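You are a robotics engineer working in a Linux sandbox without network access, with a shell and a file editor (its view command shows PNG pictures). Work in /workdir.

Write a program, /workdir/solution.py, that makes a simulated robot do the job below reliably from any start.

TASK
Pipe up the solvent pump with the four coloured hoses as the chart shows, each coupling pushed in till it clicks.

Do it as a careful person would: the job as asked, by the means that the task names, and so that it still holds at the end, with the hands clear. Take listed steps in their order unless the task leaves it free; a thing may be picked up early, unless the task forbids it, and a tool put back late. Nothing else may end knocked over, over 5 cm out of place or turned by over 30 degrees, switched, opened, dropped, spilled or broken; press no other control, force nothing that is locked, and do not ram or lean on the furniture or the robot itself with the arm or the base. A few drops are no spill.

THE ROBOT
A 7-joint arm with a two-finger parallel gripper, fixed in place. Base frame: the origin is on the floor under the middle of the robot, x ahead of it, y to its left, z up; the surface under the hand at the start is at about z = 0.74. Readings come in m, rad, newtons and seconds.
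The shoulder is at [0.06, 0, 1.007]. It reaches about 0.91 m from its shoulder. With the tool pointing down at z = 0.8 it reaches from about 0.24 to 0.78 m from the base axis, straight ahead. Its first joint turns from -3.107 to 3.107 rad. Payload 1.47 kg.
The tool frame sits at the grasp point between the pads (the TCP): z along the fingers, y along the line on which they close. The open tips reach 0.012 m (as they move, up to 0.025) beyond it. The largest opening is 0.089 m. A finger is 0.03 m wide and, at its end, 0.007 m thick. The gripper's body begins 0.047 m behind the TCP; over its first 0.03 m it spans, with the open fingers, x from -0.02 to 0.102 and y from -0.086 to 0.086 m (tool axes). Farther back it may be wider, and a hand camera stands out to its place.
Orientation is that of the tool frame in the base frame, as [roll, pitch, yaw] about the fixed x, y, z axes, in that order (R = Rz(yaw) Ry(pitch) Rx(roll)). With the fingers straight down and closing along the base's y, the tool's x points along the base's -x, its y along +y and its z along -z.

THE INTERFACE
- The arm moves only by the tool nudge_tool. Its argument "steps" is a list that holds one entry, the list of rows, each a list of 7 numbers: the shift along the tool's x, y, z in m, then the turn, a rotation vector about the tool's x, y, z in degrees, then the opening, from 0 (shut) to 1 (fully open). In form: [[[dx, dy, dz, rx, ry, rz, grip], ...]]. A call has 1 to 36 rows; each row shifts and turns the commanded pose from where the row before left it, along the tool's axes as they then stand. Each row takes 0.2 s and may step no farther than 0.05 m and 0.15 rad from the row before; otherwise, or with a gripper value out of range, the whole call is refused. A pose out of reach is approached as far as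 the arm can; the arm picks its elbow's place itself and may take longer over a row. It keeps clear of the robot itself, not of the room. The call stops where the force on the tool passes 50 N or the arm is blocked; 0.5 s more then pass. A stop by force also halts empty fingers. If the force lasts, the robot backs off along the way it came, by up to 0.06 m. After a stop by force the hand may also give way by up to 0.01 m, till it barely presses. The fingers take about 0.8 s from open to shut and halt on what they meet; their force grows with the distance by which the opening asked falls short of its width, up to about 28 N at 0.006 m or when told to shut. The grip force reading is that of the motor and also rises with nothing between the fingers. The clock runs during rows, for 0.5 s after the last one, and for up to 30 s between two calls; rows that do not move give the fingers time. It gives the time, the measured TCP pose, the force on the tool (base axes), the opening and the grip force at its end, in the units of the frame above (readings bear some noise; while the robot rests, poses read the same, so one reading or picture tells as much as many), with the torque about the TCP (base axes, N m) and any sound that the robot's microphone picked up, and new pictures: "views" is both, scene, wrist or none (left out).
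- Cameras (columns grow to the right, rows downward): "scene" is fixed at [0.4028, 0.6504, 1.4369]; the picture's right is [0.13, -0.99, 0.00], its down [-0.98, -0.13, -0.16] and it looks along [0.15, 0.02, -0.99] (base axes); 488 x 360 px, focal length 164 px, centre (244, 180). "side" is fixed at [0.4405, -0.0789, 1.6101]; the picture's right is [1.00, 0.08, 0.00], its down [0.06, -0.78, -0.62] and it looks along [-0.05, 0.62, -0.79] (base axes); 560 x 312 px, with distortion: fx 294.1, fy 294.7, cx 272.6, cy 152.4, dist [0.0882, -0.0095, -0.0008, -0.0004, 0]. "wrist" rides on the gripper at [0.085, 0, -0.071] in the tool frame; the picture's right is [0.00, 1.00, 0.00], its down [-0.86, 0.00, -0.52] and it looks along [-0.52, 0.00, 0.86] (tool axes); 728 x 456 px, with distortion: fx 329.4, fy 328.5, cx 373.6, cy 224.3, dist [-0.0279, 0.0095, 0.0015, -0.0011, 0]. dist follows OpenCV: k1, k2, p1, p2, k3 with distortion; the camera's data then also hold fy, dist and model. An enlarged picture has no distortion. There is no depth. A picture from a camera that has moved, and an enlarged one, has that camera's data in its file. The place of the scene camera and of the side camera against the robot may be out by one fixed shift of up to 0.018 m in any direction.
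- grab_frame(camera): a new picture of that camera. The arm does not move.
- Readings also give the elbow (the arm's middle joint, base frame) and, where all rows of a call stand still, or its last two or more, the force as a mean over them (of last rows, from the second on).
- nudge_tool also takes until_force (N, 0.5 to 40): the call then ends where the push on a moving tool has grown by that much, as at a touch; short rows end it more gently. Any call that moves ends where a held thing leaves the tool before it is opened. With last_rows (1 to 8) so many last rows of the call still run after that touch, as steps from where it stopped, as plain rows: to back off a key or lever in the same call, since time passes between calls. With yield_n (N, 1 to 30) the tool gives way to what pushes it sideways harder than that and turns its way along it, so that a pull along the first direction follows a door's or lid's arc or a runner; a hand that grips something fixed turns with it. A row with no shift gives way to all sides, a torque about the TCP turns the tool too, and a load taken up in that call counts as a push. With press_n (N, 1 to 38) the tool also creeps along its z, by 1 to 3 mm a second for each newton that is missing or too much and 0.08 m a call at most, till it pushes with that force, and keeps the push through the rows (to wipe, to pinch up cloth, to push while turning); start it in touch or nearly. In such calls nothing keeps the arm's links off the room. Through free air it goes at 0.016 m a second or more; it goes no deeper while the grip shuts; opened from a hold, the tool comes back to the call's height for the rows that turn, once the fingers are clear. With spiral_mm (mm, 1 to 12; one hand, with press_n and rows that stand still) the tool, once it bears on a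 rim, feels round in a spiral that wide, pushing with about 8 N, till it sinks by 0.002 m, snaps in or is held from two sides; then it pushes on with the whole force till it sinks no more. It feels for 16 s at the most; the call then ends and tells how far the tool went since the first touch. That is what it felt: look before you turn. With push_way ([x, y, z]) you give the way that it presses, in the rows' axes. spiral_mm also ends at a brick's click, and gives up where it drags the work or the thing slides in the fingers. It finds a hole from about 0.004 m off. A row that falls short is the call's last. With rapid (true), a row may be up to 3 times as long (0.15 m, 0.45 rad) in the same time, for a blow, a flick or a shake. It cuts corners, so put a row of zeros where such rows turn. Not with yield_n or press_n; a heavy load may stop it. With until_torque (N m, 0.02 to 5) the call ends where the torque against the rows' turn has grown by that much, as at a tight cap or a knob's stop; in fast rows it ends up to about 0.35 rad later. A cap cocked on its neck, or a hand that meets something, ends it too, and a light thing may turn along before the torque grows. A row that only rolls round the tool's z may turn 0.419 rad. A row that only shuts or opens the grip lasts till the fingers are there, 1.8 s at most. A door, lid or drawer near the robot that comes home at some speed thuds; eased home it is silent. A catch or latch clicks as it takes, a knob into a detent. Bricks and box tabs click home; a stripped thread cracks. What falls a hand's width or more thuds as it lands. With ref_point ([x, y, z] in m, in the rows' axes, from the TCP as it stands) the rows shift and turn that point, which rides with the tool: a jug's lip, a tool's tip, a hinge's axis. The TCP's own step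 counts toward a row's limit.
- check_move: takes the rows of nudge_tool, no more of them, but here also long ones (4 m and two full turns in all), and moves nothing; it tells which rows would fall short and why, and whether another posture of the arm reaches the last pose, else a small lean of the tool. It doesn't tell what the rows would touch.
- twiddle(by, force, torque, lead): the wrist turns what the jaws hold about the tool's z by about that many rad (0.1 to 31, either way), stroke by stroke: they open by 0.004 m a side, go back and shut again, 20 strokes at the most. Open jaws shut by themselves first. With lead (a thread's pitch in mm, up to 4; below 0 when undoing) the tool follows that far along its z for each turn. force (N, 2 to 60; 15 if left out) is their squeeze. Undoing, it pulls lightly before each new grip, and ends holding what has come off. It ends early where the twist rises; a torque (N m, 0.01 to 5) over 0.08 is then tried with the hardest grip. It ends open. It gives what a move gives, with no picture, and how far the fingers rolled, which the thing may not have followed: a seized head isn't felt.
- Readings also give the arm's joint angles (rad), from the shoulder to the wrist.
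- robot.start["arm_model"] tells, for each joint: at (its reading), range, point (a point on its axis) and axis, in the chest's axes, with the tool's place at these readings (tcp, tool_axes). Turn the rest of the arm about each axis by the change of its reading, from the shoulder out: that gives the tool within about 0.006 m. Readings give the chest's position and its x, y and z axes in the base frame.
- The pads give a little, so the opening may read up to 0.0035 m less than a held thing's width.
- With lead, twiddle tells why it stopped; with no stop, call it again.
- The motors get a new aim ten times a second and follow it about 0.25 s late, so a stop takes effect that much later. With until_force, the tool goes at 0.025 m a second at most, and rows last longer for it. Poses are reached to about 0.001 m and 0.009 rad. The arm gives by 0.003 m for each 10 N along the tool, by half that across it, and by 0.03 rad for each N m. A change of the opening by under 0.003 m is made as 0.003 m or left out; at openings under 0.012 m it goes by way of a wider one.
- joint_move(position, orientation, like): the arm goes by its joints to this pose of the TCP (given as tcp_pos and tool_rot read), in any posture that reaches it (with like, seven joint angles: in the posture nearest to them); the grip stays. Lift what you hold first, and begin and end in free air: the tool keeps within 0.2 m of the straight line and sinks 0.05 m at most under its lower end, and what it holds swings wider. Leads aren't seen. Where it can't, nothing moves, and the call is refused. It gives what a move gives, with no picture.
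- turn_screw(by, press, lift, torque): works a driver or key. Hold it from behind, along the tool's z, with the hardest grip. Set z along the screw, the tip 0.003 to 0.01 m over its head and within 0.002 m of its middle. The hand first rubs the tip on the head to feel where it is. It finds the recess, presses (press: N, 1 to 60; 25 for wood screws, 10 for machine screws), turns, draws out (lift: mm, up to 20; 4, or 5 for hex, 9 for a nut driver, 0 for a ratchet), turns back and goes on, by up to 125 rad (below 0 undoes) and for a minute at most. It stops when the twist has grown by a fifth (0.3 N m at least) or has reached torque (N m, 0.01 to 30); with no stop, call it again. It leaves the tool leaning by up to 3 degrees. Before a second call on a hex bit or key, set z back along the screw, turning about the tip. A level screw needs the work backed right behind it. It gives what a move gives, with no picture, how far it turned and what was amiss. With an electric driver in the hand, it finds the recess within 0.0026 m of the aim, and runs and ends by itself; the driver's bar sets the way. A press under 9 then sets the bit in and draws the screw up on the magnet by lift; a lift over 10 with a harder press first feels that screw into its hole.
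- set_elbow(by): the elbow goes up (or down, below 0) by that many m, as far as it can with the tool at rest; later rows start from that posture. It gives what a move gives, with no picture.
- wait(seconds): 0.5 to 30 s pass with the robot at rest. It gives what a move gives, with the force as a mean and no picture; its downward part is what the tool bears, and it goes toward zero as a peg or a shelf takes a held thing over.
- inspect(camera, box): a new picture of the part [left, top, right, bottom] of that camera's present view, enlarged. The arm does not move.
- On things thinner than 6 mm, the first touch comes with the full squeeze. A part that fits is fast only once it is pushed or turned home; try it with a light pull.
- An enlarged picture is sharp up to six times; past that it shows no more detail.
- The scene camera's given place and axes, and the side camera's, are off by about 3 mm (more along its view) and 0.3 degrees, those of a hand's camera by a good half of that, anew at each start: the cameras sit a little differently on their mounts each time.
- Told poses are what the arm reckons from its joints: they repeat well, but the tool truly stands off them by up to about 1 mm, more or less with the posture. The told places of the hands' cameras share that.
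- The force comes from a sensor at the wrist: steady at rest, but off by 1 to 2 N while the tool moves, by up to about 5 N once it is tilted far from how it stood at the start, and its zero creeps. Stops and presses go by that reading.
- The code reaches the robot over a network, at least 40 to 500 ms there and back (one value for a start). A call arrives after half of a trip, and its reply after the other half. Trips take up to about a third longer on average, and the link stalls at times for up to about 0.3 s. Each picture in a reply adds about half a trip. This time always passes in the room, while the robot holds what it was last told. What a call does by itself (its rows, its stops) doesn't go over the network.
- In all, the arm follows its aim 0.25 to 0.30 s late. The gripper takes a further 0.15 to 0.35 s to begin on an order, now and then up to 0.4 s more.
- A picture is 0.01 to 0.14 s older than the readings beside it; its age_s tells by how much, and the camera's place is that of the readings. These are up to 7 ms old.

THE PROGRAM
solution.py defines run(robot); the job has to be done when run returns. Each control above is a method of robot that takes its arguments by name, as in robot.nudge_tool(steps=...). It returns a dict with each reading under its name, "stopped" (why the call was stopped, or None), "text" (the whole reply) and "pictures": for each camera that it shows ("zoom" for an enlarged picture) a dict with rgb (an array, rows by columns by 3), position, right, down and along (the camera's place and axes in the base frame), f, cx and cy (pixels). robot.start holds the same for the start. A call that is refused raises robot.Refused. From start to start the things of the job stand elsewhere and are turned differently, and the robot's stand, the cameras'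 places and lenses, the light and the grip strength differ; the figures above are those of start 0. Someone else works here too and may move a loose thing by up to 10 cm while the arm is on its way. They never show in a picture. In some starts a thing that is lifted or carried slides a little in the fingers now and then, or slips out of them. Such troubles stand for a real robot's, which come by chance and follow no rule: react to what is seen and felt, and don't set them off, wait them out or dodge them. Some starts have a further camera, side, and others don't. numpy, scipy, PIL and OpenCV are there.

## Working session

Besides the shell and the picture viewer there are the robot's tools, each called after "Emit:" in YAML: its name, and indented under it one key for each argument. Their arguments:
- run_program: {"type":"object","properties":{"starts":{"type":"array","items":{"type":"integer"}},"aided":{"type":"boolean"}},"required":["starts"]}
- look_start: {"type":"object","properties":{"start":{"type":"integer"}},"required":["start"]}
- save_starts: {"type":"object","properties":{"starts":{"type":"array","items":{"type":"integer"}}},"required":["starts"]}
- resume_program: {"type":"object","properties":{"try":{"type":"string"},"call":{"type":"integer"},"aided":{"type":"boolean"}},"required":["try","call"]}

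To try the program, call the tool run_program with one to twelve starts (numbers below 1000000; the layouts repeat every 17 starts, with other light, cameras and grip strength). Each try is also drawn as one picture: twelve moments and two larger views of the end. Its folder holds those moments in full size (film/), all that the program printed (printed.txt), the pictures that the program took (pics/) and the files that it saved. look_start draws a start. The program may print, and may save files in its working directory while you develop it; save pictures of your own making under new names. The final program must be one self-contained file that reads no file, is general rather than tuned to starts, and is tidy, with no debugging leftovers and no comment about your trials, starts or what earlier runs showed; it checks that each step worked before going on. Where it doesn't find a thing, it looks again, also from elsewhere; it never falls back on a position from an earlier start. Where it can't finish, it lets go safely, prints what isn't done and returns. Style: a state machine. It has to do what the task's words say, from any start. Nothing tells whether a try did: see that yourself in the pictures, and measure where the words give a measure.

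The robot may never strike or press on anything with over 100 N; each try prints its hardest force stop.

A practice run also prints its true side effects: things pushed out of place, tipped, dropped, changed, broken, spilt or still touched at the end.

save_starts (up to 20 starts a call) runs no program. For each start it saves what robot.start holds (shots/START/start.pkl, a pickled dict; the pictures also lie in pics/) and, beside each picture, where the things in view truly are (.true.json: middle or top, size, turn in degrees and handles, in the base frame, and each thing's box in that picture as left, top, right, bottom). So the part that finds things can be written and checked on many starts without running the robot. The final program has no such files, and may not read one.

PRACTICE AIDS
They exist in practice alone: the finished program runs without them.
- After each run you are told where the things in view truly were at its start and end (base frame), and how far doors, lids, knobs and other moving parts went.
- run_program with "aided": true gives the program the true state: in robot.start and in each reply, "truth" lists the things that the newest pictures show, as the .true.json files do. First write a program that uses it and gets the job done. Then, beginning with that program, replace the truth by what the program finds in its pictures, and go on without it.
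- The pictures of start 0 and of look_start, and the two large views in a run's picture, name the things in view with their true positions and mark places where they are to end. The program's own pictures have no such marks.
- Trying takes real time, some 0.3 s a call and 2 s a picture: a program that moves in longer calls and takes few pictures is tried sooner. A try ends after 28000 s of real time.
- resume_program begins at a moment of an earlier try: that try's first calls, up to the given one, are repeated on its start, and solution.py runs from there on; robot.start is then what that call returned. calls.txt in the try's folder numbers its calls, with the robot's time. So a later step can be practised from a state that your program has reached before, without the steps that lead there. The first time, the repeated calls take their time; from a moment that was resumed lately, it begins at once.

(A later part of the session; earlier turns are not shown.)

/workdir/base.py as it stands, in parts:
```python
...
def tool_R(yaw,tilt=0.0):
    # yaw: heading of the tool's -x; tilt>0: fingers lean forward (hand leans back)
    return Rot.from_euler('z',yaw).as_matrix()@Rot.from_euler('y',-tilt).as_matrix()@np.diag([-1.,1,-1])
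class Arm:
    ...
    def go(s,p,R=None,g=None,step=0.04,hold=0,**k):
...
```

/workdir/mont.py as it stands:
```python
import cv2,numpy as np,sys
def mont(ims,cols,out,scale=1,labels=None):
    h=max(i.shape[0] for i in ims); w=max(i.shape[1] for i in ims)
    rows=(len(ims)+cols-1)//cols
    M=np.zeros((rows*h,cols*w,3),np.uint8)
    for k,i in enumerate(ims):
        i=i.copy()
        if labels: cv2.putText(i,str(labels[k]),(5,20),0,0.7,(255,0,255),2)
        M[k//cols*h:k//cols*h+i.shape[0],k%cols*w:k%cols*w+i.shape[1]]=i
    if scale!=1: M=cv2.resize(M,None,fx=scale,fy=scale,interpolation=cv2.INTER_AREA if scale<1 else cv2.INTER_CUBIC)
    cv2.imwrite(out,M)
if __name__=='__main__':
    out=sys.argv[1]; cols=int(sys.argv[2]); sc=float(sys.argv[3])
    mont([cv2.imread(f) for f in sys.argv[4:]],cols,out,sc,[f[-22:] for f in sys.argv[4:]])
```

```bash
cd /workdir; ls -R runs/002_start1; cat runs/002_start1/calls.txt | cut -c1-200; python3 mont.py v/a.png 2 1 runs/002_start1/pics/*wrist.png runs/002_start1/pics/*zoom.png
```

```text
runs/002_start1:
calls.txt
film
film.png
pics
printed.txt
solution.py

runs/002_start1/film:
00_0s.png
01_0s.png
02_6s.png
03_6s.png
04_6s.png
05_11s.png
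06_11s.png
07_17s.png
08_17s.png
09_17s.png
10_19s.png
11_19s.png

runs/002_start1/pics:
000_scene.json
000_scene.png
000_side.json
000_side.png
000_wrist.json
000_wrist.png
001_wrist.json
001_wrist.png
002_wrist.json
002_wrist.png
003_wrist.json
003_wrist.png
005_wrist.json
005_wrist.png
006_wrist.json
006_wrist.png
008_zoom.json
008_zoom.png
009_wrist.json
009_wrist.png
010_scene.json
010_scene.png
010_wrist.json
010_wrist.png
011_zoom.json
011_zoom.png
012_side.json
012_side.png
1 1.6 s nudge_tool
2 3.6 s nudge_tool
3 5.7 s nudge_tool
4 8.6 s nudge_tool
5 11.3 s nudge_tool
6 11.9 s inspect
7 14.7 s nudge_tool
8 17.2 s nudge_tool
9 18.0 s inspect
10 18.6 s grab_frame
```

View /workdir/v/a.png

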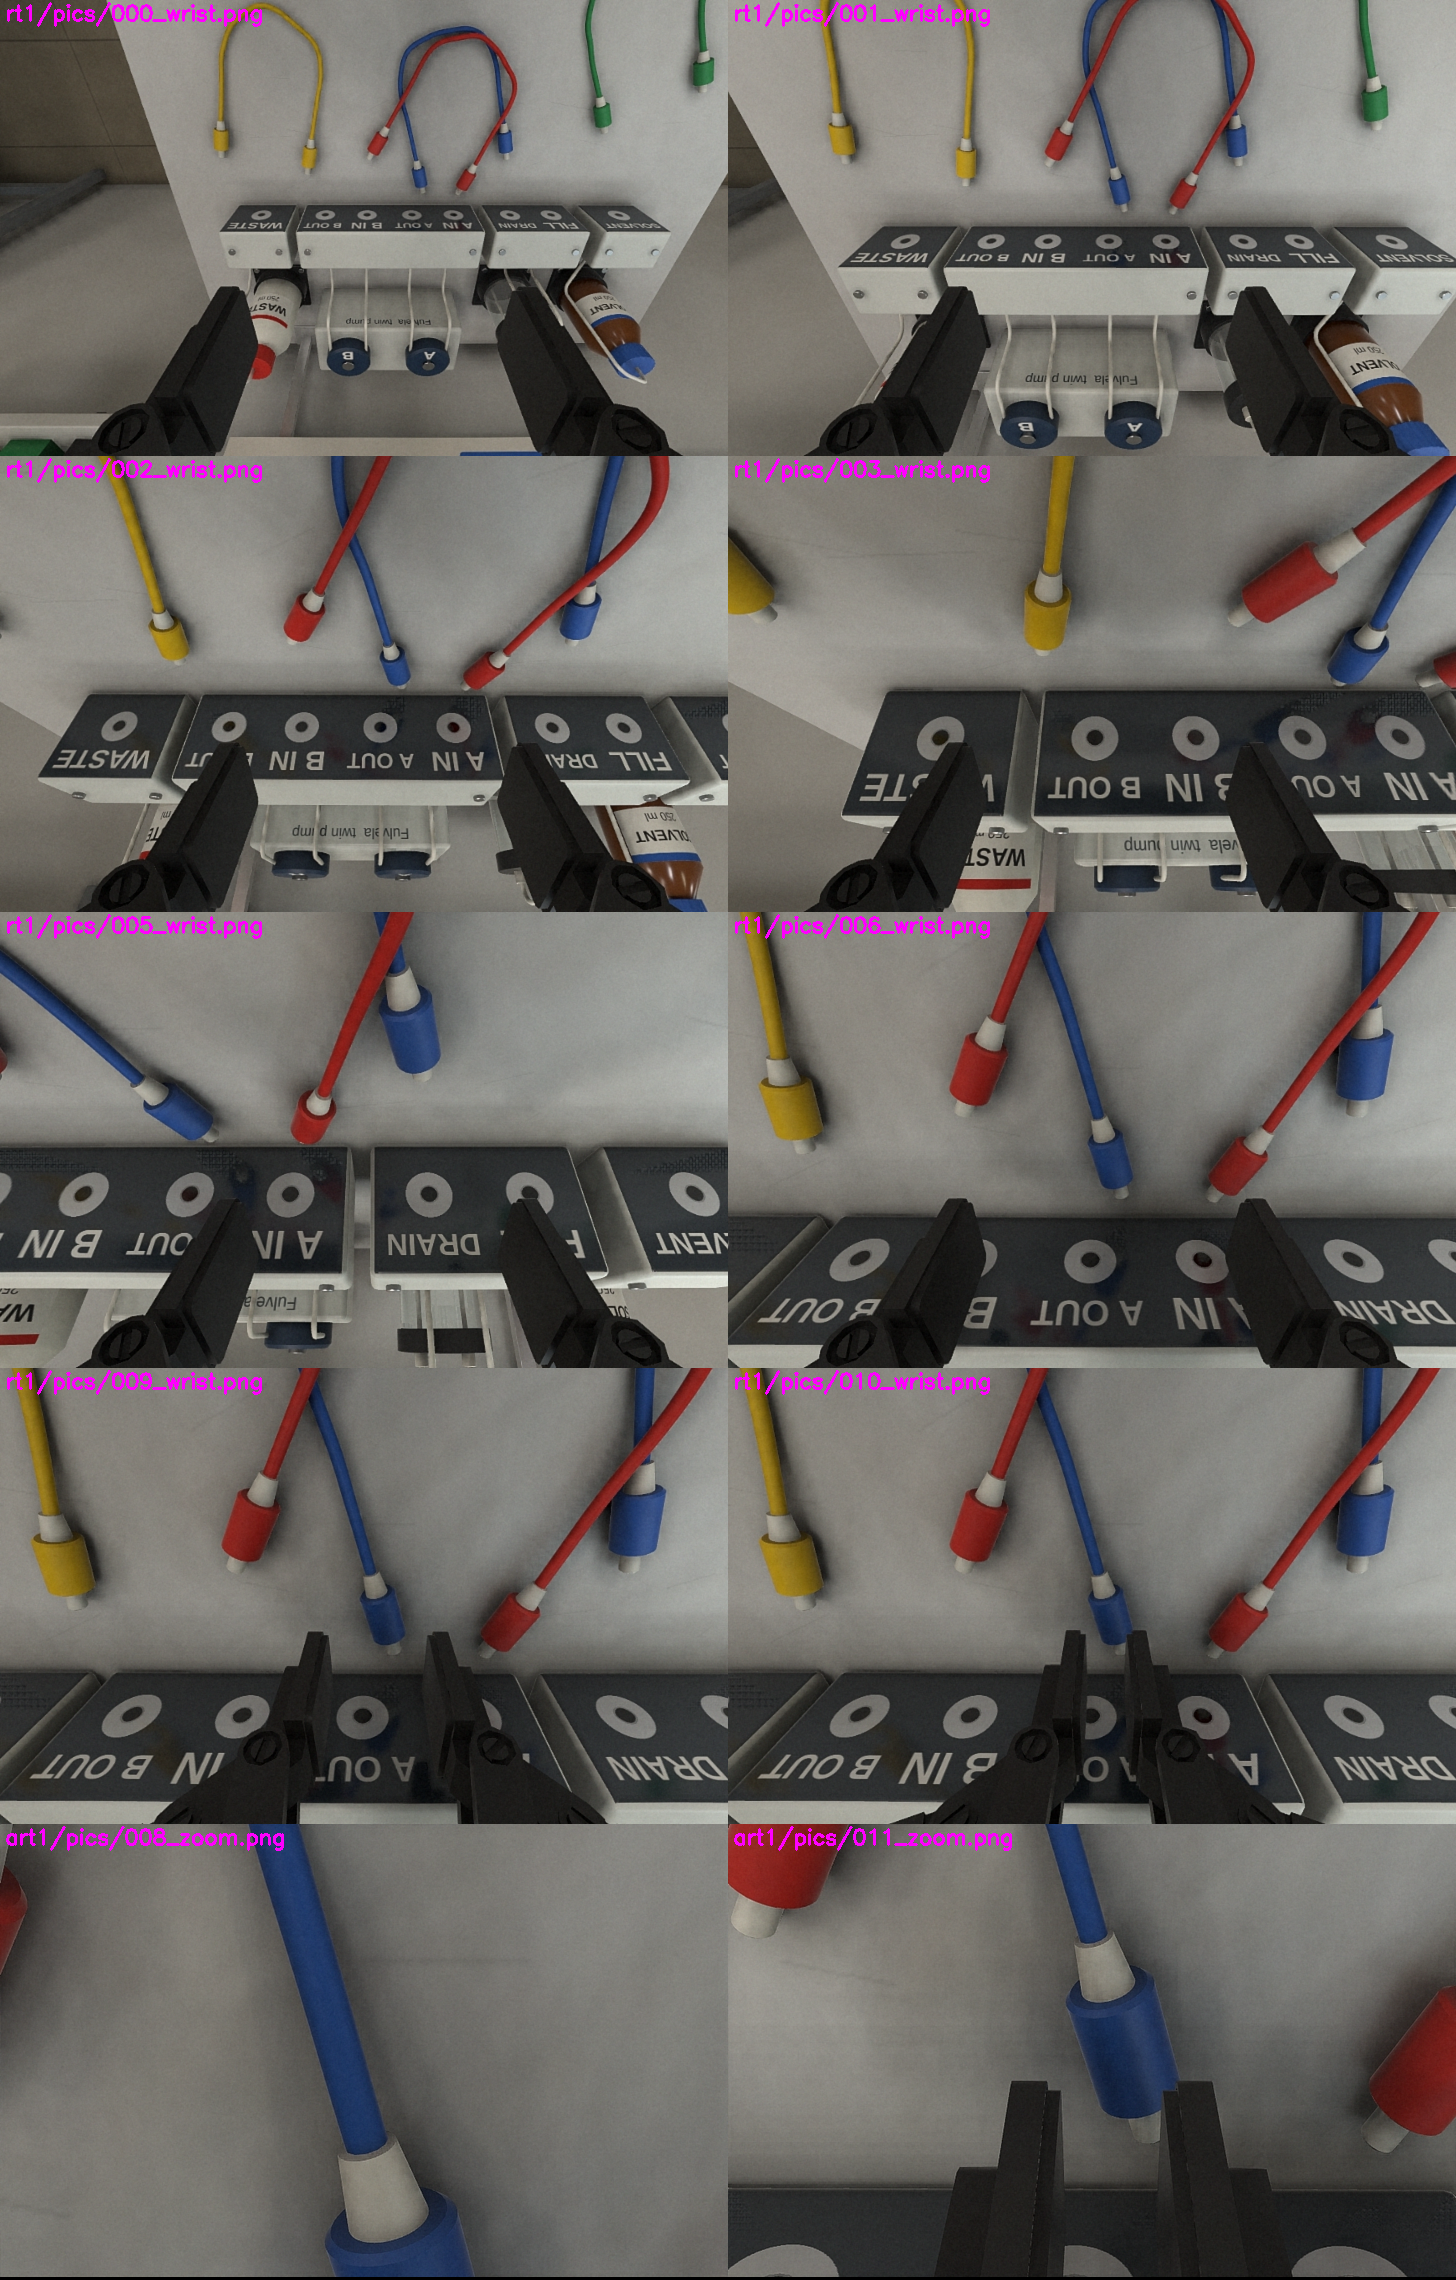

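View /workdir/runs/002_start1/film.png

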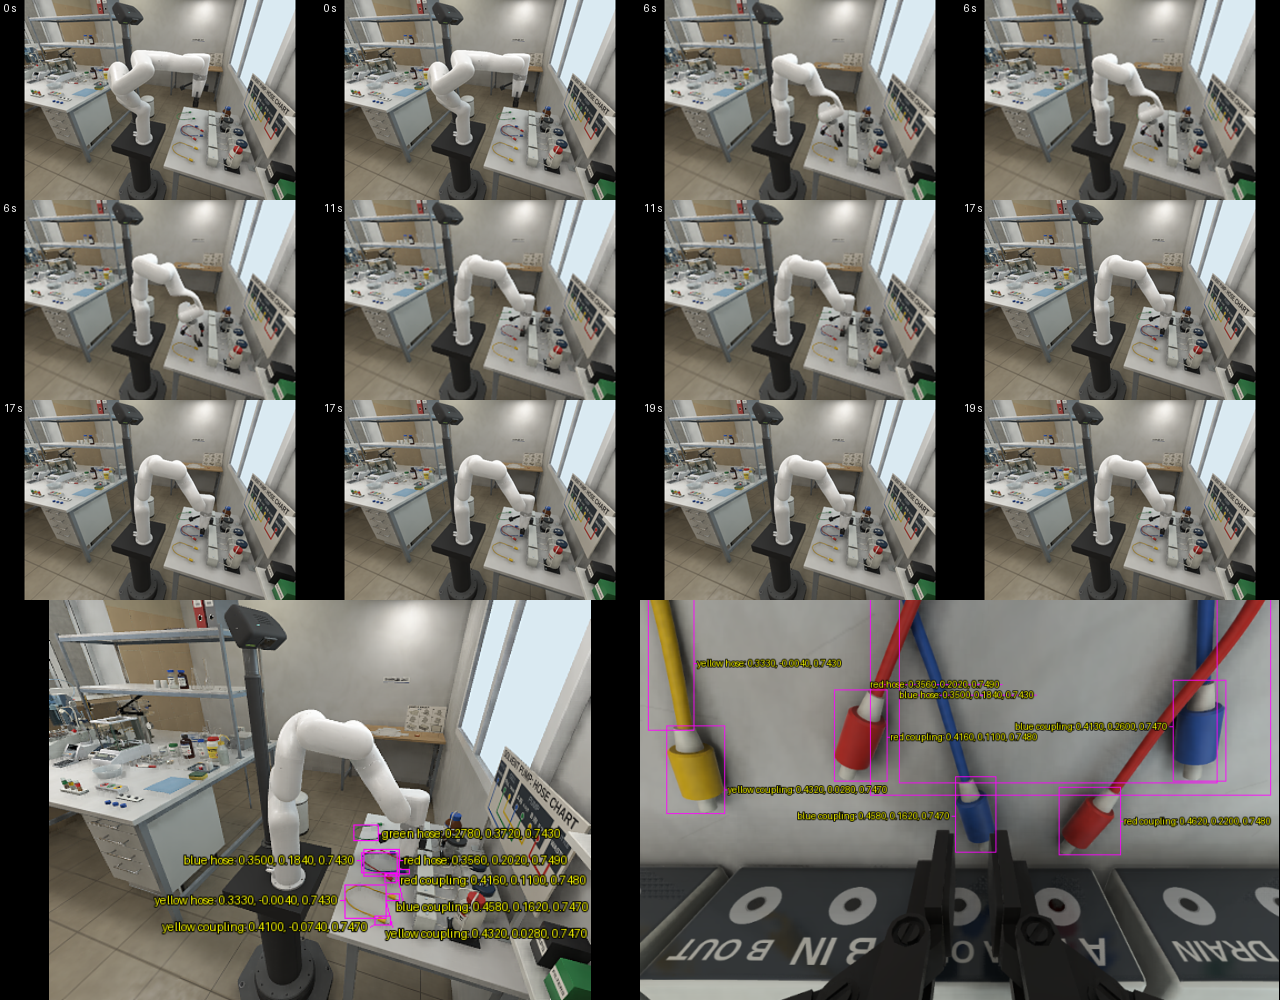

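```bash
cd /workdir; cat > tools.py <<'E'
import json,cv2,numpy as np,pickle,glob
def load(path):
    d=json.load(open(path.replace('.png','.json')))
    for k in ('position','right','down','along','dist'):
        if k in d: d[k]=np.array(d[k],float)
    d['rgb']=cv2.imread(path)[:,:,::-1].copy()
    return d
def K(p): return np.array([[p['f'],0,p['cx']],[0,p.get('fy',p['f']),p['cy']],[0,0,1.]])
def Rm(p): return np.array([p['right'],p['down'],p['along']])
def rays(p,uv):
    uv=np.array(uv,float).reshape(-1,1,2)
    n=cv2.undistortPoints(uv,K(p),p.get('dist',np.zeros(5))).reshape(-1,2)
    d=np.c_[n,np.ones(len(n))]@Rm(p)
    return d/np.linalg.norm(d,axis=1,keepdims=True)
def proj(p,X):
    X=(np.array(X,float).reshape(-1,3)-p['position'])@Rm(p).T
    return cv2.projectPoints(X,np.zeros(3),np.zeros(3),K(p),p.get('dist',np.zeros(5)))[0].reshape(-1,2)
def tri(obs):
    A=np.zeros((3,3));b=np.zeros(3)
    for p,uv in obs:
        d=rays(p,uv)[0]; M=np.eye(3)-np.outer(d,d); A+=M; b+=M@p['position']
    X=np.linalg.solve(A,b)
    return X,[np.round(proj(p,X)[0]-uv,1).tolist() for p,uv in obs]
def onz(p,uv,z):
    d=rays(p,uv); return p['position']+d*((z-p['position'][2])/d[:,2:3])
def ortho(p,o,ex,ey,w,h,res):
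    u,v=np.meshgrid(np.arange(w)*res,np.arange(h)*res)
    X=np.array(o)+u[...,None]*np.array(ex)+v[...,None]*np.array(ey)
    m=proj(p,X.reshape(-1,3)).reshape(h,w,2).astype(np.float32)
    return cv2.remap(p['rgb'],m[...,0],m[...,1],cv2.INTER_CUBIC)
E
cat > t1.py <<'E'
from tools import *
P={k:load(f'runs/002_start1/pics/{k:03d}_wrist.png') for k in (0,1,2,3,5,6,9)}
O={'waste':[(0,(261,215)),(1,(176,241)),(2,(119,269)),(3,(212,281))],
'bout':[(0,(325,215)),(1,(263,241)),(2,(229,270)),(3,(366,281)),(9,(132,348))],
'bin':[(0,(367,215)),(1,(321,241)),(2,(301,270)),(3,(467,281)),(5,(84,282)),(9,(242,348))],
'aout':[(0,(412,215)),(1,(381,241)),(2,(380,270)),(3,(574,281)),(5,(189,282)),(9,(362,348))],
'ain':[(0,(454,215)),(1,(437,241)),(2,(453,271)),(3,(672,281)),(5,(290,282)),(6,(473,348))],
'drain':[(0,(510,215)),(1,(515,241)),(2,(552,271)),(5,(429,282)),(9,(626,348))],
'fill':[(0,(551,215)),(1,(571,241)),(2,(624,270)),(5,(530,282))],
'solv':[(0,(617,215)),(1,(662,241)),(5,(694,282))]}
for k,o in O.items(): print(k,*tri([(P[i],np.array(uv,float)) for i,uv in o]))
ims=[ortho(P[i],(0.508,0.42,0.82),(0,-1,0),(0,0,-1),1700,300,0.0003) for i in (0,1,2,3,5,9)]
cv2.imwrite('v/a.png',np.vstack(ims)[:,:,::-1])
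E
python3 t1.py
```

```text
waste [ 0.5025258  -0.03307409  0.77039081] [[-0.3, -0.3], [-0.2, 0.3], [-0.1, 0.5], [1.1, -0.7]]
bout [0.50315718 0.04672227 0.77003486] [[-0.2, -0.2], [-0.6, 0.7], [0.4, -0.0], [1.7, -1.1], [-1.0, 0.1]]
bin [0.50287936 0.09902274 0.77037404] [[-0.3, -0.3], [-1.6, 0.7], [1.2, 0.5], [1.8, -1.0], [-0.3, -1.2], [0.2, 1.1]]
aout [0.50246027 0.15460603 0.77069066] [[-0.6, -0.5], [-0.6, 0.5], [0.4, 0.9], [1.2, -1.2], [0.4, -0.9], [0.7, 1.5]]
ain [0.5023748  0.20632526 0.77097727] [[-1.1, -0.4], [0.3, 0.6], [0.3, 0.3], [0.4, -1.2], [-0.2, -0.4], [1.9, 1.5]]
drain [0.5023872  0.27746202 0.77086346] [[-0.5, -0.4], [-0.2, 0.6], [0.3, 0.3], [0.3, -0.8], [1.1, 0.5]]
fill [0.50217542 0.32959687 0.77086562] [[-0.3, -0.5], [0.1, 0.5], [-0.1, 1.3], [0.7, -1.4]]
solv [0.50116769 0.41366067 0.7722551 ] [[0.3, -0.5], [0.2, 0.5], [-1.1, -0.1]]
```

View /workdir/v/a.png

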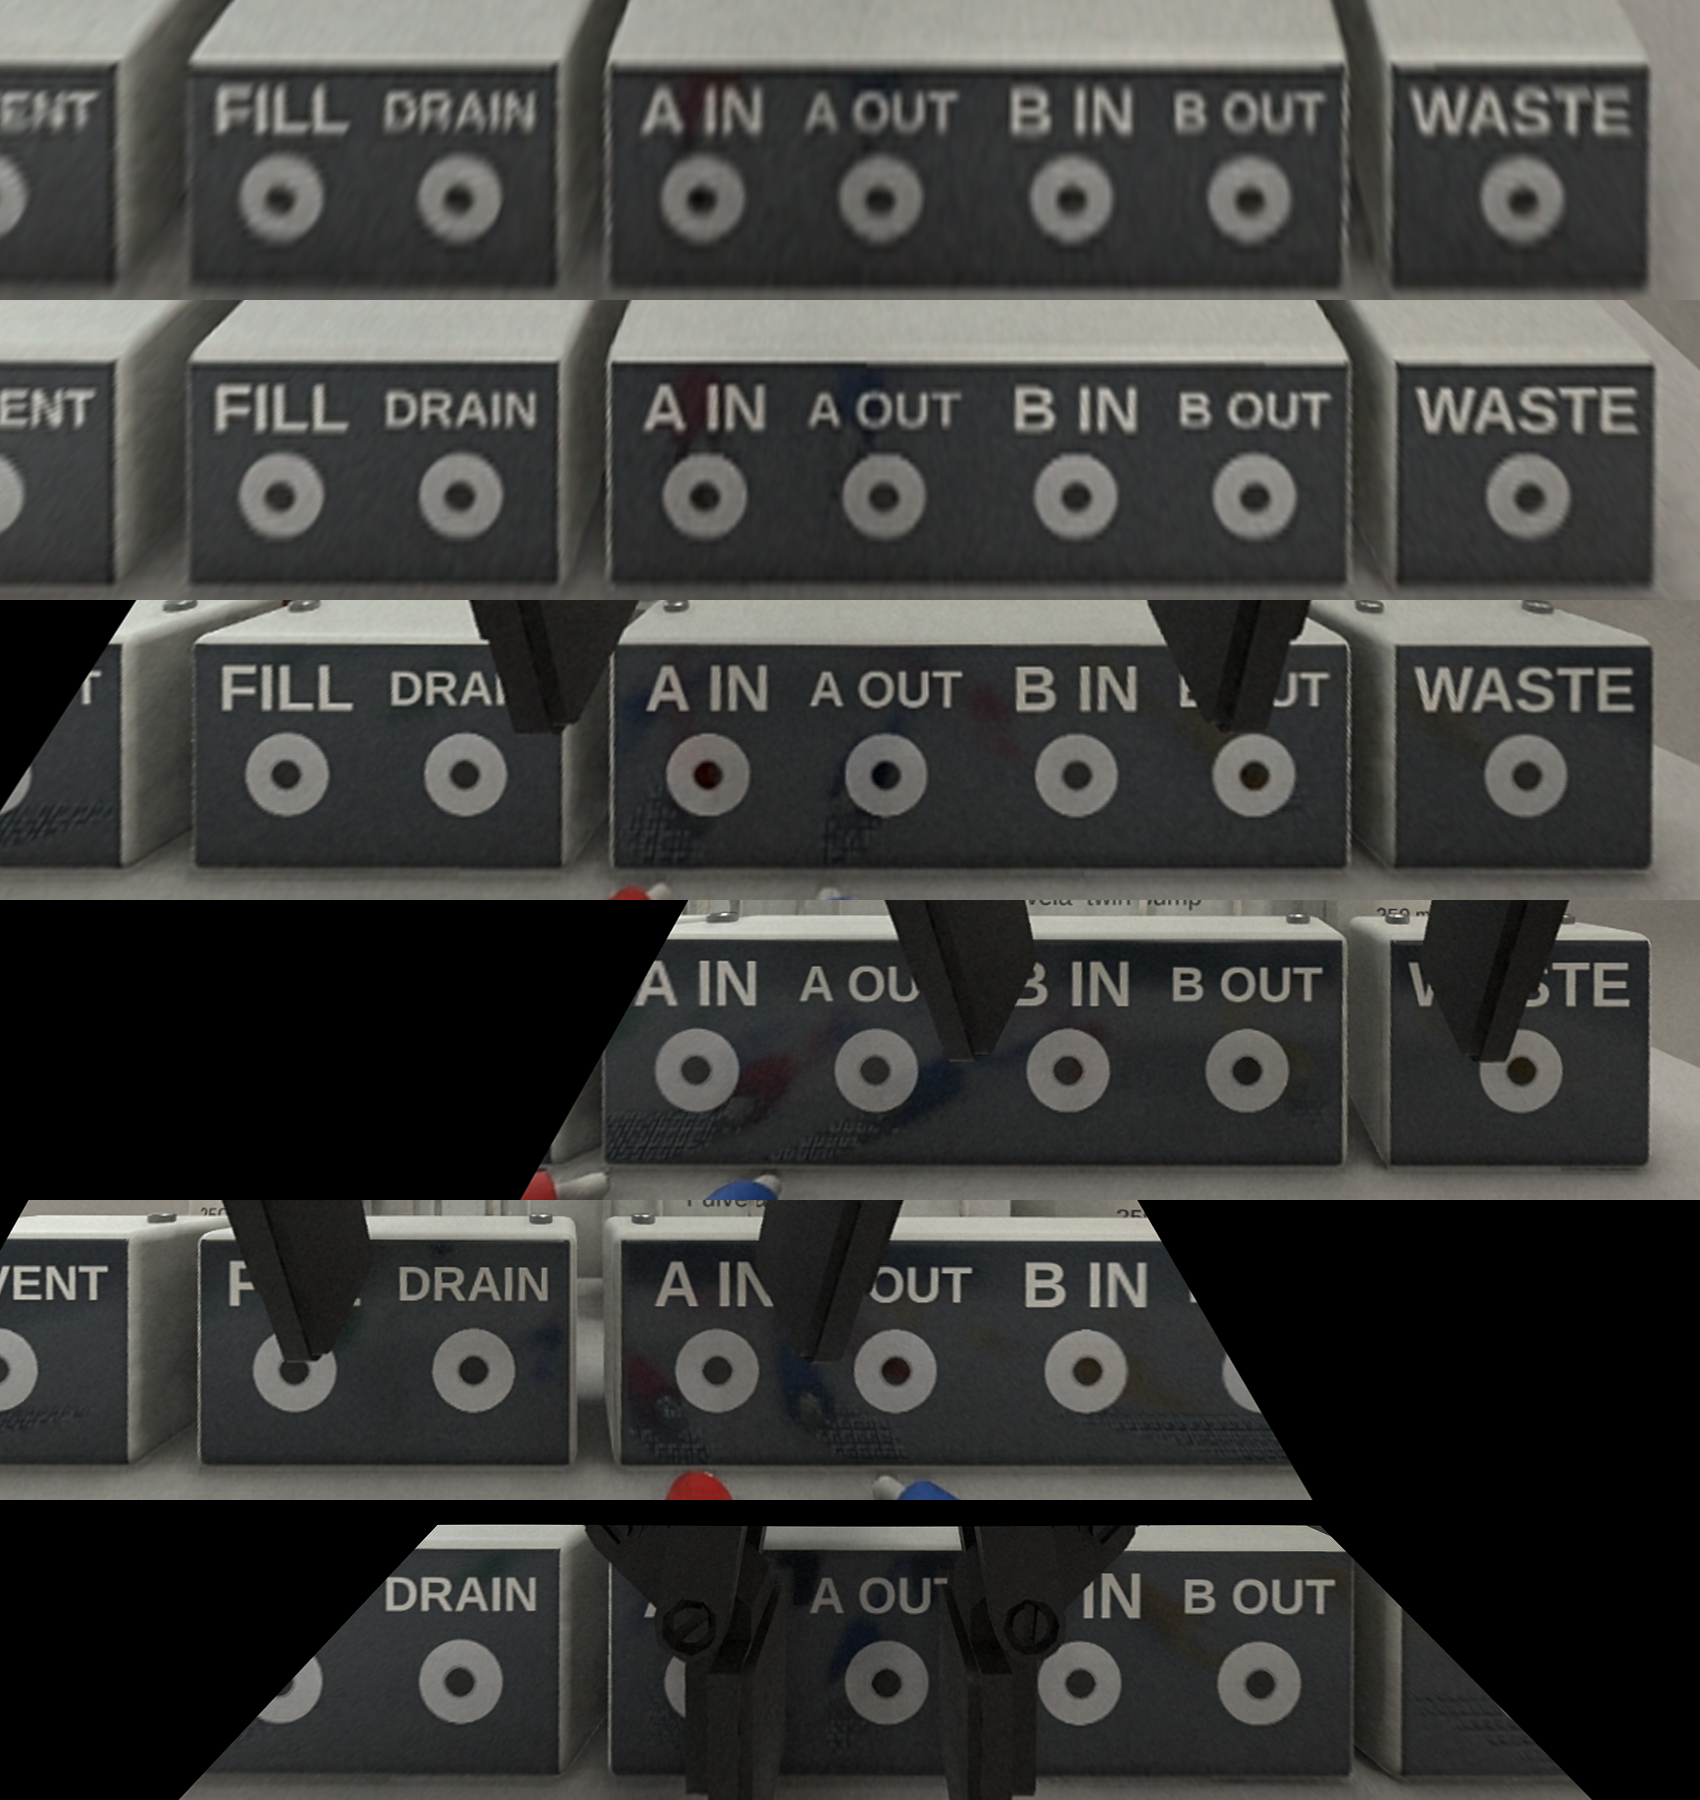

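```bash
cd /workdir; cat base.py > solution.py; cat >> solution.py <<'E'
def brief(tag,r):
    L=[l for l in r['text'].split('\n') if not l.startswith(('chest','elbow','joint'))]
    print(tag,'|',' | '.join(L))
def run(robot):
    a=Arm(robot)
    c=np.array([0.432,0.028,0.7475]); h=np.radians(-12); d=np.array([np.cos(h),np.sin(h),0])
    R=tool_R(h)
    g=c-d*0.006
    r=a.go(g+[0,0,0.06],R,g=0.4,views='wrist')
    r=a.go(g+[0,0,0.025],R,views='wrist');brief('low',r)
    robot.inspect(camera='wrist',box=[290,170,470,290])
    r=a.go(g+[0,0,0.010],R,until_force=3,step=0.003);brief('touch',r)
    p=np.array(r['tcp_pos']); 
    r=a.go([g[0],g[1],p[2]+0.003],R);brief('up',r)
    r=a.go(a.p,g=0,views='wrist');brief('shut',r)
    robot.inspect(camera='wrist',box=[290,170,470,290])
    dz=a.p[2]-0.7475
    r=a.go(a.p+[0,0,0.03],views='wrist');brief('lift',r)
    robot.inspect(camera='wrist',box=[290,170,470,290])
    port=np.array([0.5029,0.099,0.7703])
    r=a.go(port+[-0.045,0,dz],tool_R(0),views='wrist',hold=2);brief('front',r)
    robot.inspect(camera='wrist',box=[290,190,470,340])
    robot.inspect(camera='scene',box=[280,200,380,280])
    for i in range(12):
        r=a.go(a.p+[0.003,0,0],hold=2,views='wrist' if i%3==0 else 'none');brief('push',r)
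        if r['wrist_force'][0]<-25: break
    robot.inspect(camera='wrist',box=[290,190,470,340])
    r=a.go(a.p,g=0.35,hold=2,views='wrist');brief('open',r)
    r=a.go(a.p+[-0.01,0,0.08],views='wrist');brief('up',r)
    r=a.go([0.40,0.1,0.95],g=1,views='both');brief('up',r)
    robot.inspect(camera='scene',box=[260,200,380,300])
    print([t for t in r['truth'] if 'yellow' in t['name']])
E
```

```text
(no output)
```

Emit:
run_program:
  starts: [1]
  aided: true

```text
start 1: the program ran to its end; ended at 43 s after 29 calls; force stops 0; side effects: none; picture: runs/003_start1/film.png
truly, at the start (base frame, m): green hose middle [0.278, 0.372, 0.743]; green coupling middle [0.336, 0.459, 0.747], turned -64.0 degrees; green coupling middle [0.382, 0.366, 0.747], turned -64.0 degrees; red hose middle [0.356, 0.202, 0.749]; red coupling middle [0.462, 0.22, 0.748], turned -111.0 degrees; red coupling middle [0.416, 0.11, 0.748], turned -119.0 degrees; blue hose middle [0.35, 0.184, 0.743]; blue coupling middle [0.413, 0.26, 0.747], turned -74.0 degrees; blue coupling middle [0.458, 0.162, 0.747], turned -76.0 degrees; yellow hose middle [0.333, -0.004, 0.743]; yellow coupling middle [0.432, 0.028, 0.747], turned -102.0 degrees; yellow coupling middle [0.41, -0.074, 0.747], turned -102.0 degrees
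truly, at the end (base frame, m): green hose middle [0.278, 0.372, 0.743]; green coupling middle [0.336, 0.459, 0.747], turned -64.0 degrees; green coupling middle [0.382, 0.366, 0.747], turned -64.0 degrees; red hose middle [0.356, 0.202, 0.749]; red coupling middle [0.462, 0.22, 0.748], turned -111.0 degrees; red coupling middle [0.416, 0.11, 0.748], turned -119.0 degrees; blue hose middle [0.35, 0.184, 0.743]; blue coupling middle [0.413, 0.26, 0.747], turned -74.0 degrees; blue coupling middle [0.458, 0.162, 0.747], turned -76.0 degrees; yellow hose middle [0.369, 0.043, 0.748]; yellow coupling middle [0.483, 0.097, 0.769], turned -90.0 degrees; yellow coupling middle [0.412, -0.071, 0.747], turned -130.0 degrees; spares carton middle [0.725, -0.21, 0.975], turned -93.0 degrees
| time: 26.3 | tcp_pos: [0.4737, 0.0974, 0.79] | tool_rot: [-3.136, -0.012, -3.142] | wrist_force: [-13.1, -4.9, 7.0] | mean force: [-12.91, -4.83, 6.81] | wrist_torque: [-0.1, 0.13, -0.11] | opening: 0.0148 | finger_force: 28.2
push | time: 28.0 | tcp_pos: [0.4737, 0.0972, 0.7902] | tool_rot: [-3.137, -0.018, -3.14] | wrist_force: [-18.9, -5.3, 10.1] | mean force: [-18.78, -5.19, 9.9] | wrist_torque: [-0.11, 0.13, -0.09] | opening: 0.0148 | finger_force: 27.3
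push | time: 29.6 | tcp_pos: [0.474, 0.0971, 0.79] | tool_rot: [-3.135, -0.025, -3.138] | wrist_force: [-24.5, -5.9, 12.5] | mean force: [-24.4, -5.98, 12.63] | wrist_torque: [-0.11, 0.21, -0.12] | opening: 0.0148 | finger_force: 27.8
push | time: 31.1 | tcp_pos: [0.4787, 0.0973, 0.7874] | tool_rot: [-3.138, -0.026, -3.14] | wrist_force: [-19.1, -3.8, 3.8] | mean force: [-21.36, -4.29, 5.71] | wrist_torque: [-0.14, 0.2, -0.09] | opening: 0.0148 | finger_force: 28.3
push | time: 32.9 | tcp_pos: [0.4791, 0.0974, 0.7874] | tool_rot: [-3.136, -0.03, -3.138] | wrist_force: [-23.3, -4.5, 5.4] | mean force: [-23.21, -4.5, 5.56] | wrist_torque: [-0.15, 0.24, -0.1] | opening: 0.0148 | finger_force: 27.6
push | time: 34.5 | tcp_pos: [0.4796, 0.097, 0.7866] | tool_rot: [-3.133, -0.037, -3.138] | wrist_force: [-28.4, -5.8, 7.0] | mean force: [-28.69, -5.75, 7.41] | wrist_torque: [-0.14, 0.36, -0.12] | opening: 0.0148 | finger_force: 28.0
open | time: 37.4 | tcp_pos: [0.4805, 0.0967, 0.7859] | tool_rot: [-3.134, -0.038, -3.138] | wrist_force: [0.0, 0.0, -0.4] | mean force: [-0.62, -0.04, -0.25] | wrist_torque: [-0.01, 0.0, 0.0] | opening: 0.0308 | finger_force: 0.0
up | time: 39.1 | tcp_pos: [0.4844, 0.0995, 0.8703] | tool_rot: [-3.14, 0.0, -3.138] | wrist_force: [-0.7, 0.6, 0.2] | wrist_torque: [-0.08, -0.1, 0.01] | opening: 0.0308 | finger_force: 0.1
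up | time: 41.4 | tcp_pos: [0.4007, 0.0993, 0.95] | tool_rot: [-3.14, -0.003, -3.141] | wrist_force: [-0.3, 0.3, -0.3] | wrist_torque: [-0.05, -0.04, 0.01] | opening: 0.0888 | finger_force: 0.1
[{'name': 'yellow hose', 'centre': [0.369, 0.043, 0.748], 'corners': [[0.368, 0.098, 0.749], [0.325, 0.012, 0.742], [0.396, -0.058, 0.747], [0.462, 0.097, 0.767]], 'top_z': 0.767}, {'name': 'yellow coupling', 'centre': [0.483, 0.097, 0.769], 'size': [0.015, 0.015, 0.045], 'yaw': -90.0, 'tilt': 94, 'foot_top_z': [0.76, 0.777]}, {'name': 'yellow coupling', 'centre': [0.412, -0.071, 0.747], 'size': [0.015, 0.015, 0.045], 'yaw': -130.0, 'tilt': 90, 'foot_top_z': [0.74, 0.755]}]
```

```bash
cd /workdir; cut -c1-330 runs/003_start1/printed.txt | head -16; ls runs/003_start1/pics/*.png; cd runs/003_start1/pics; python3 ../../../mont.py ../../../v/a.png 2 1 *zoom.png $(ls *wrist.png | tail -4)
```

```text
low | time: 3.7 | tcp_pos: [0.426, 0.0292, 0.7726] | tool_rot: [3.141, 0.0, 2.929] | wrist_force: [0.0, 0.0, 0.5] | wrist_torque: [-0.01, -0.01, 0.0] | opening: 0.0356 | finger_force: 0.1
touch | time: 6.4 | tcp_pos: [0.4258, 0.0291, 0.7646] | tool_rot: [3.141, 0.002, 2.929] | wrist_force: [0.0, -0.1, 0.6] | wrist_torque: [-0.01, 0.0, 0.02] | opening: 0.0356 | finger_force: 0.1 | stopped in row 5: the force on the tool changed by as much as was asked; the commanded pose now lies on the row's line, as far along as
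up | time: 7.5 | tcp_pos: [0.4255, 0.0291, 0.7669] | tool_rot: [3.141, 0.001, 2.937] | wrist_force: [-0.1, 0.1, -0.4] | wrist_torque: [-0.02, -0.01, 0.01] | opening: 0.0356 | finger_force: 0.2
shut | time: 9.3 | tcp_pos: [0.4266, 0.0294, 0.768] | tool_rot: [3.141, 0.001, 2.937] | wrist_force: [0.2, 0.2, -0.3] | mean force: [0.18, 0.19, -0.32] | wrist_torque: [-0.04, 0.03, 0.01] | opening: 0.0148 | finger_force: 27.8
lift | time: 11.2 | tcp_pos: [0.4263, 0.0292, 0.7973] | tool_rot: [3.141, 0.001, 2.937] | wrist_force: [0.0, -0.1, 0.2] | wrist_torque: [0.01, 0.0, -0.01] | opening: 0.0148 | finger_force: 28.2
front | time: 13.8 | tcp_pos: [0.4574, 0.0985, 0.7897] | tool_rot: [-3.136, -0.004, 3.14] | wrist_force: [0.3, -0.6, -0.3] | mean force: [0.54, 0.0, -0.46] | wrist_torque: [0.05, 0.04, 0.01] | opening: 0.0148 | finger_force: 27.4
push | time: 16.7 | tcp_pos: [0.4606, 0.0987, 0.7909] | tool_rot: [-3.136, -0.004, 3.14] | wrist_force: [0.0, 0.1, 0.1] | mean force: [0.08, -0.06, 0.04] | wrist_torque: [-0.02, 0.01, 0.01] | opening: 0.0148 | finger_force: 28.4
push | time: 18.4 | tcp_pos: [0.4642, 0.099, 0.7906] | tool_rot: [-3.136, -0.004, 3.14] | wrist_force: [0.0, 0.0, -0.1] | mean force: [0.01, 0.02, -0.15] | wrist_torque: [-0.01, 0.0, 0.01] | opening: 0.0148 | finger_force: 27.5
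push | time: 19.9 | tcp_pos: [0.4675, 0.0989, 0.7905] | tool_rot: [-3.136, -0.004, 3.14] | wrist_force: [0.0, 0.2, -0.5] | mean force: [-0.03, 0.08, -0.34] | wrist_torque: [-0.05, 0.0, 0.0] | opening: 0.0148 | finger_force: 27.5
push | time: 21.4 | tcp_pos: [0.4701, 0.099, 0.7905] | tool_rot: [-3.136, -0.004, 3.14] | wrist_force: [-0.5, 0.1, -0.3] | mean force: [-0.23, -0.05, -0.34] | wrist_torque: [-0.01, -0.08, 0.01] | opening: 0.0148 | finger_force: 27.6
push | time: 23.2 | tcp_pos: [0.4723, 0.0987, 0.79] | tool_rot: [-3.136, -0.005, 3.14] | wrist_force: [-0.6, -0.6, -0.3] | mean force: [-0.29, -0.53, -0.37] | wrist_torque: [0.01, 0.03, 0.0] | opening: 0.0148 | finger_force: 27.8
push | time: 24.7 | tcp_pos: [0.4732, 0.0974, 0.7899] | tool_rot: [-3.138, -0.009, -3.141] | wrist_force: [-7.9, -3.7, 4.0] | mean force: [-8.11, -3.82, 4.03] | wrist_torque: [-0.08, 0.07, -0.08] | opening: 0.0148 | finger_force: 27.8
push | time: 26.3 | tcp_pos: [0.4737, 0.0974, 0.79] | tool_rot: [-3.136, -0.012, -3.142] | wrist_force: [-13.1, -4.9, 7.0] | mean force: [-12.91, -4.83, 6.81] | wrist_torque: [-0.1, 0.13, -0.11] | opening: 0.0148 | finger_force: 28.2
push | time: 28.0 | tcp_pos: [0.4737, 0.0972, 0.7902] | tool_rot: [-3.137, -0.018, -3.14] | wrist_force: [-18.9, -5.3, 10.1] | mean force: [-18.78, -5.19, 9.9] | wrist_torque: [-0.11, 0.13, -0.09] | opening: 0.0148 | finger_force: 27.3
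push | time: 29.6 | tcp_pos: [0.474, 0.0971, 0.79] | tool_rot: [-3.135, -0.025, -3.138] | wrist_force: [-24.5, -5.9, 12.5] | mean force: [-24.4, -5.98, 12.63] | wrist_torque: [-0.11, 0.21, -0.12] | opening: 0.0148 | finger_force: 27.8
push | time: 31.1 | tcp_pos: [0.4787, 0.0973, 0.7874] | tool_rot: [-3.138, -0.026, -3.14] | wrist_force: [-19.1, -3.8, 3.8] | mean force: [-21.36, -4.29, 5.71] | wrist_torque: [-0.14, 0.2, -0.09] | opening: 0.0148 | finger_force: 28.3
runs/003_start1/pics/000_scene.png
runs/003_start1/pics/000_side.png
runs/003_start1/pics/000_wrist.png
runs/003_start1/pics/001_wrist.png
runs/003_start1/pics/002_wrist.png
runs/003_start1/pics/003_zoom.png
runs/003_start1/pics/007_wrist.png
runs/003_start1/pics/008_zoom.png
runs/003_start1/pics/009_wrist.png
runs/003_start1/pics/010_zoom.png
runs/003_start1/pics/012_wrist.png
runs/003_start1/pics/013_zoom.png
runs/003_start1/pics/014_zoom.png
runs/003_start1/pics/015_wrist.png
runs/003_start1/pics/019_wrist.png
runs/003_start1/pics/023_wrist.png
runs/003_start1/pics/026_wrist.png
runs/003_start1/pics/030_zoom.png
runs/003_start1/pics/031_wrist.png
runs/003_start1/pics/033_wrist.png
runs/003_start1/pics/034_scene.png
runs/003_start1/pics/034_wrist.png
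runs/003_start1/pics/035_zoom.png
```

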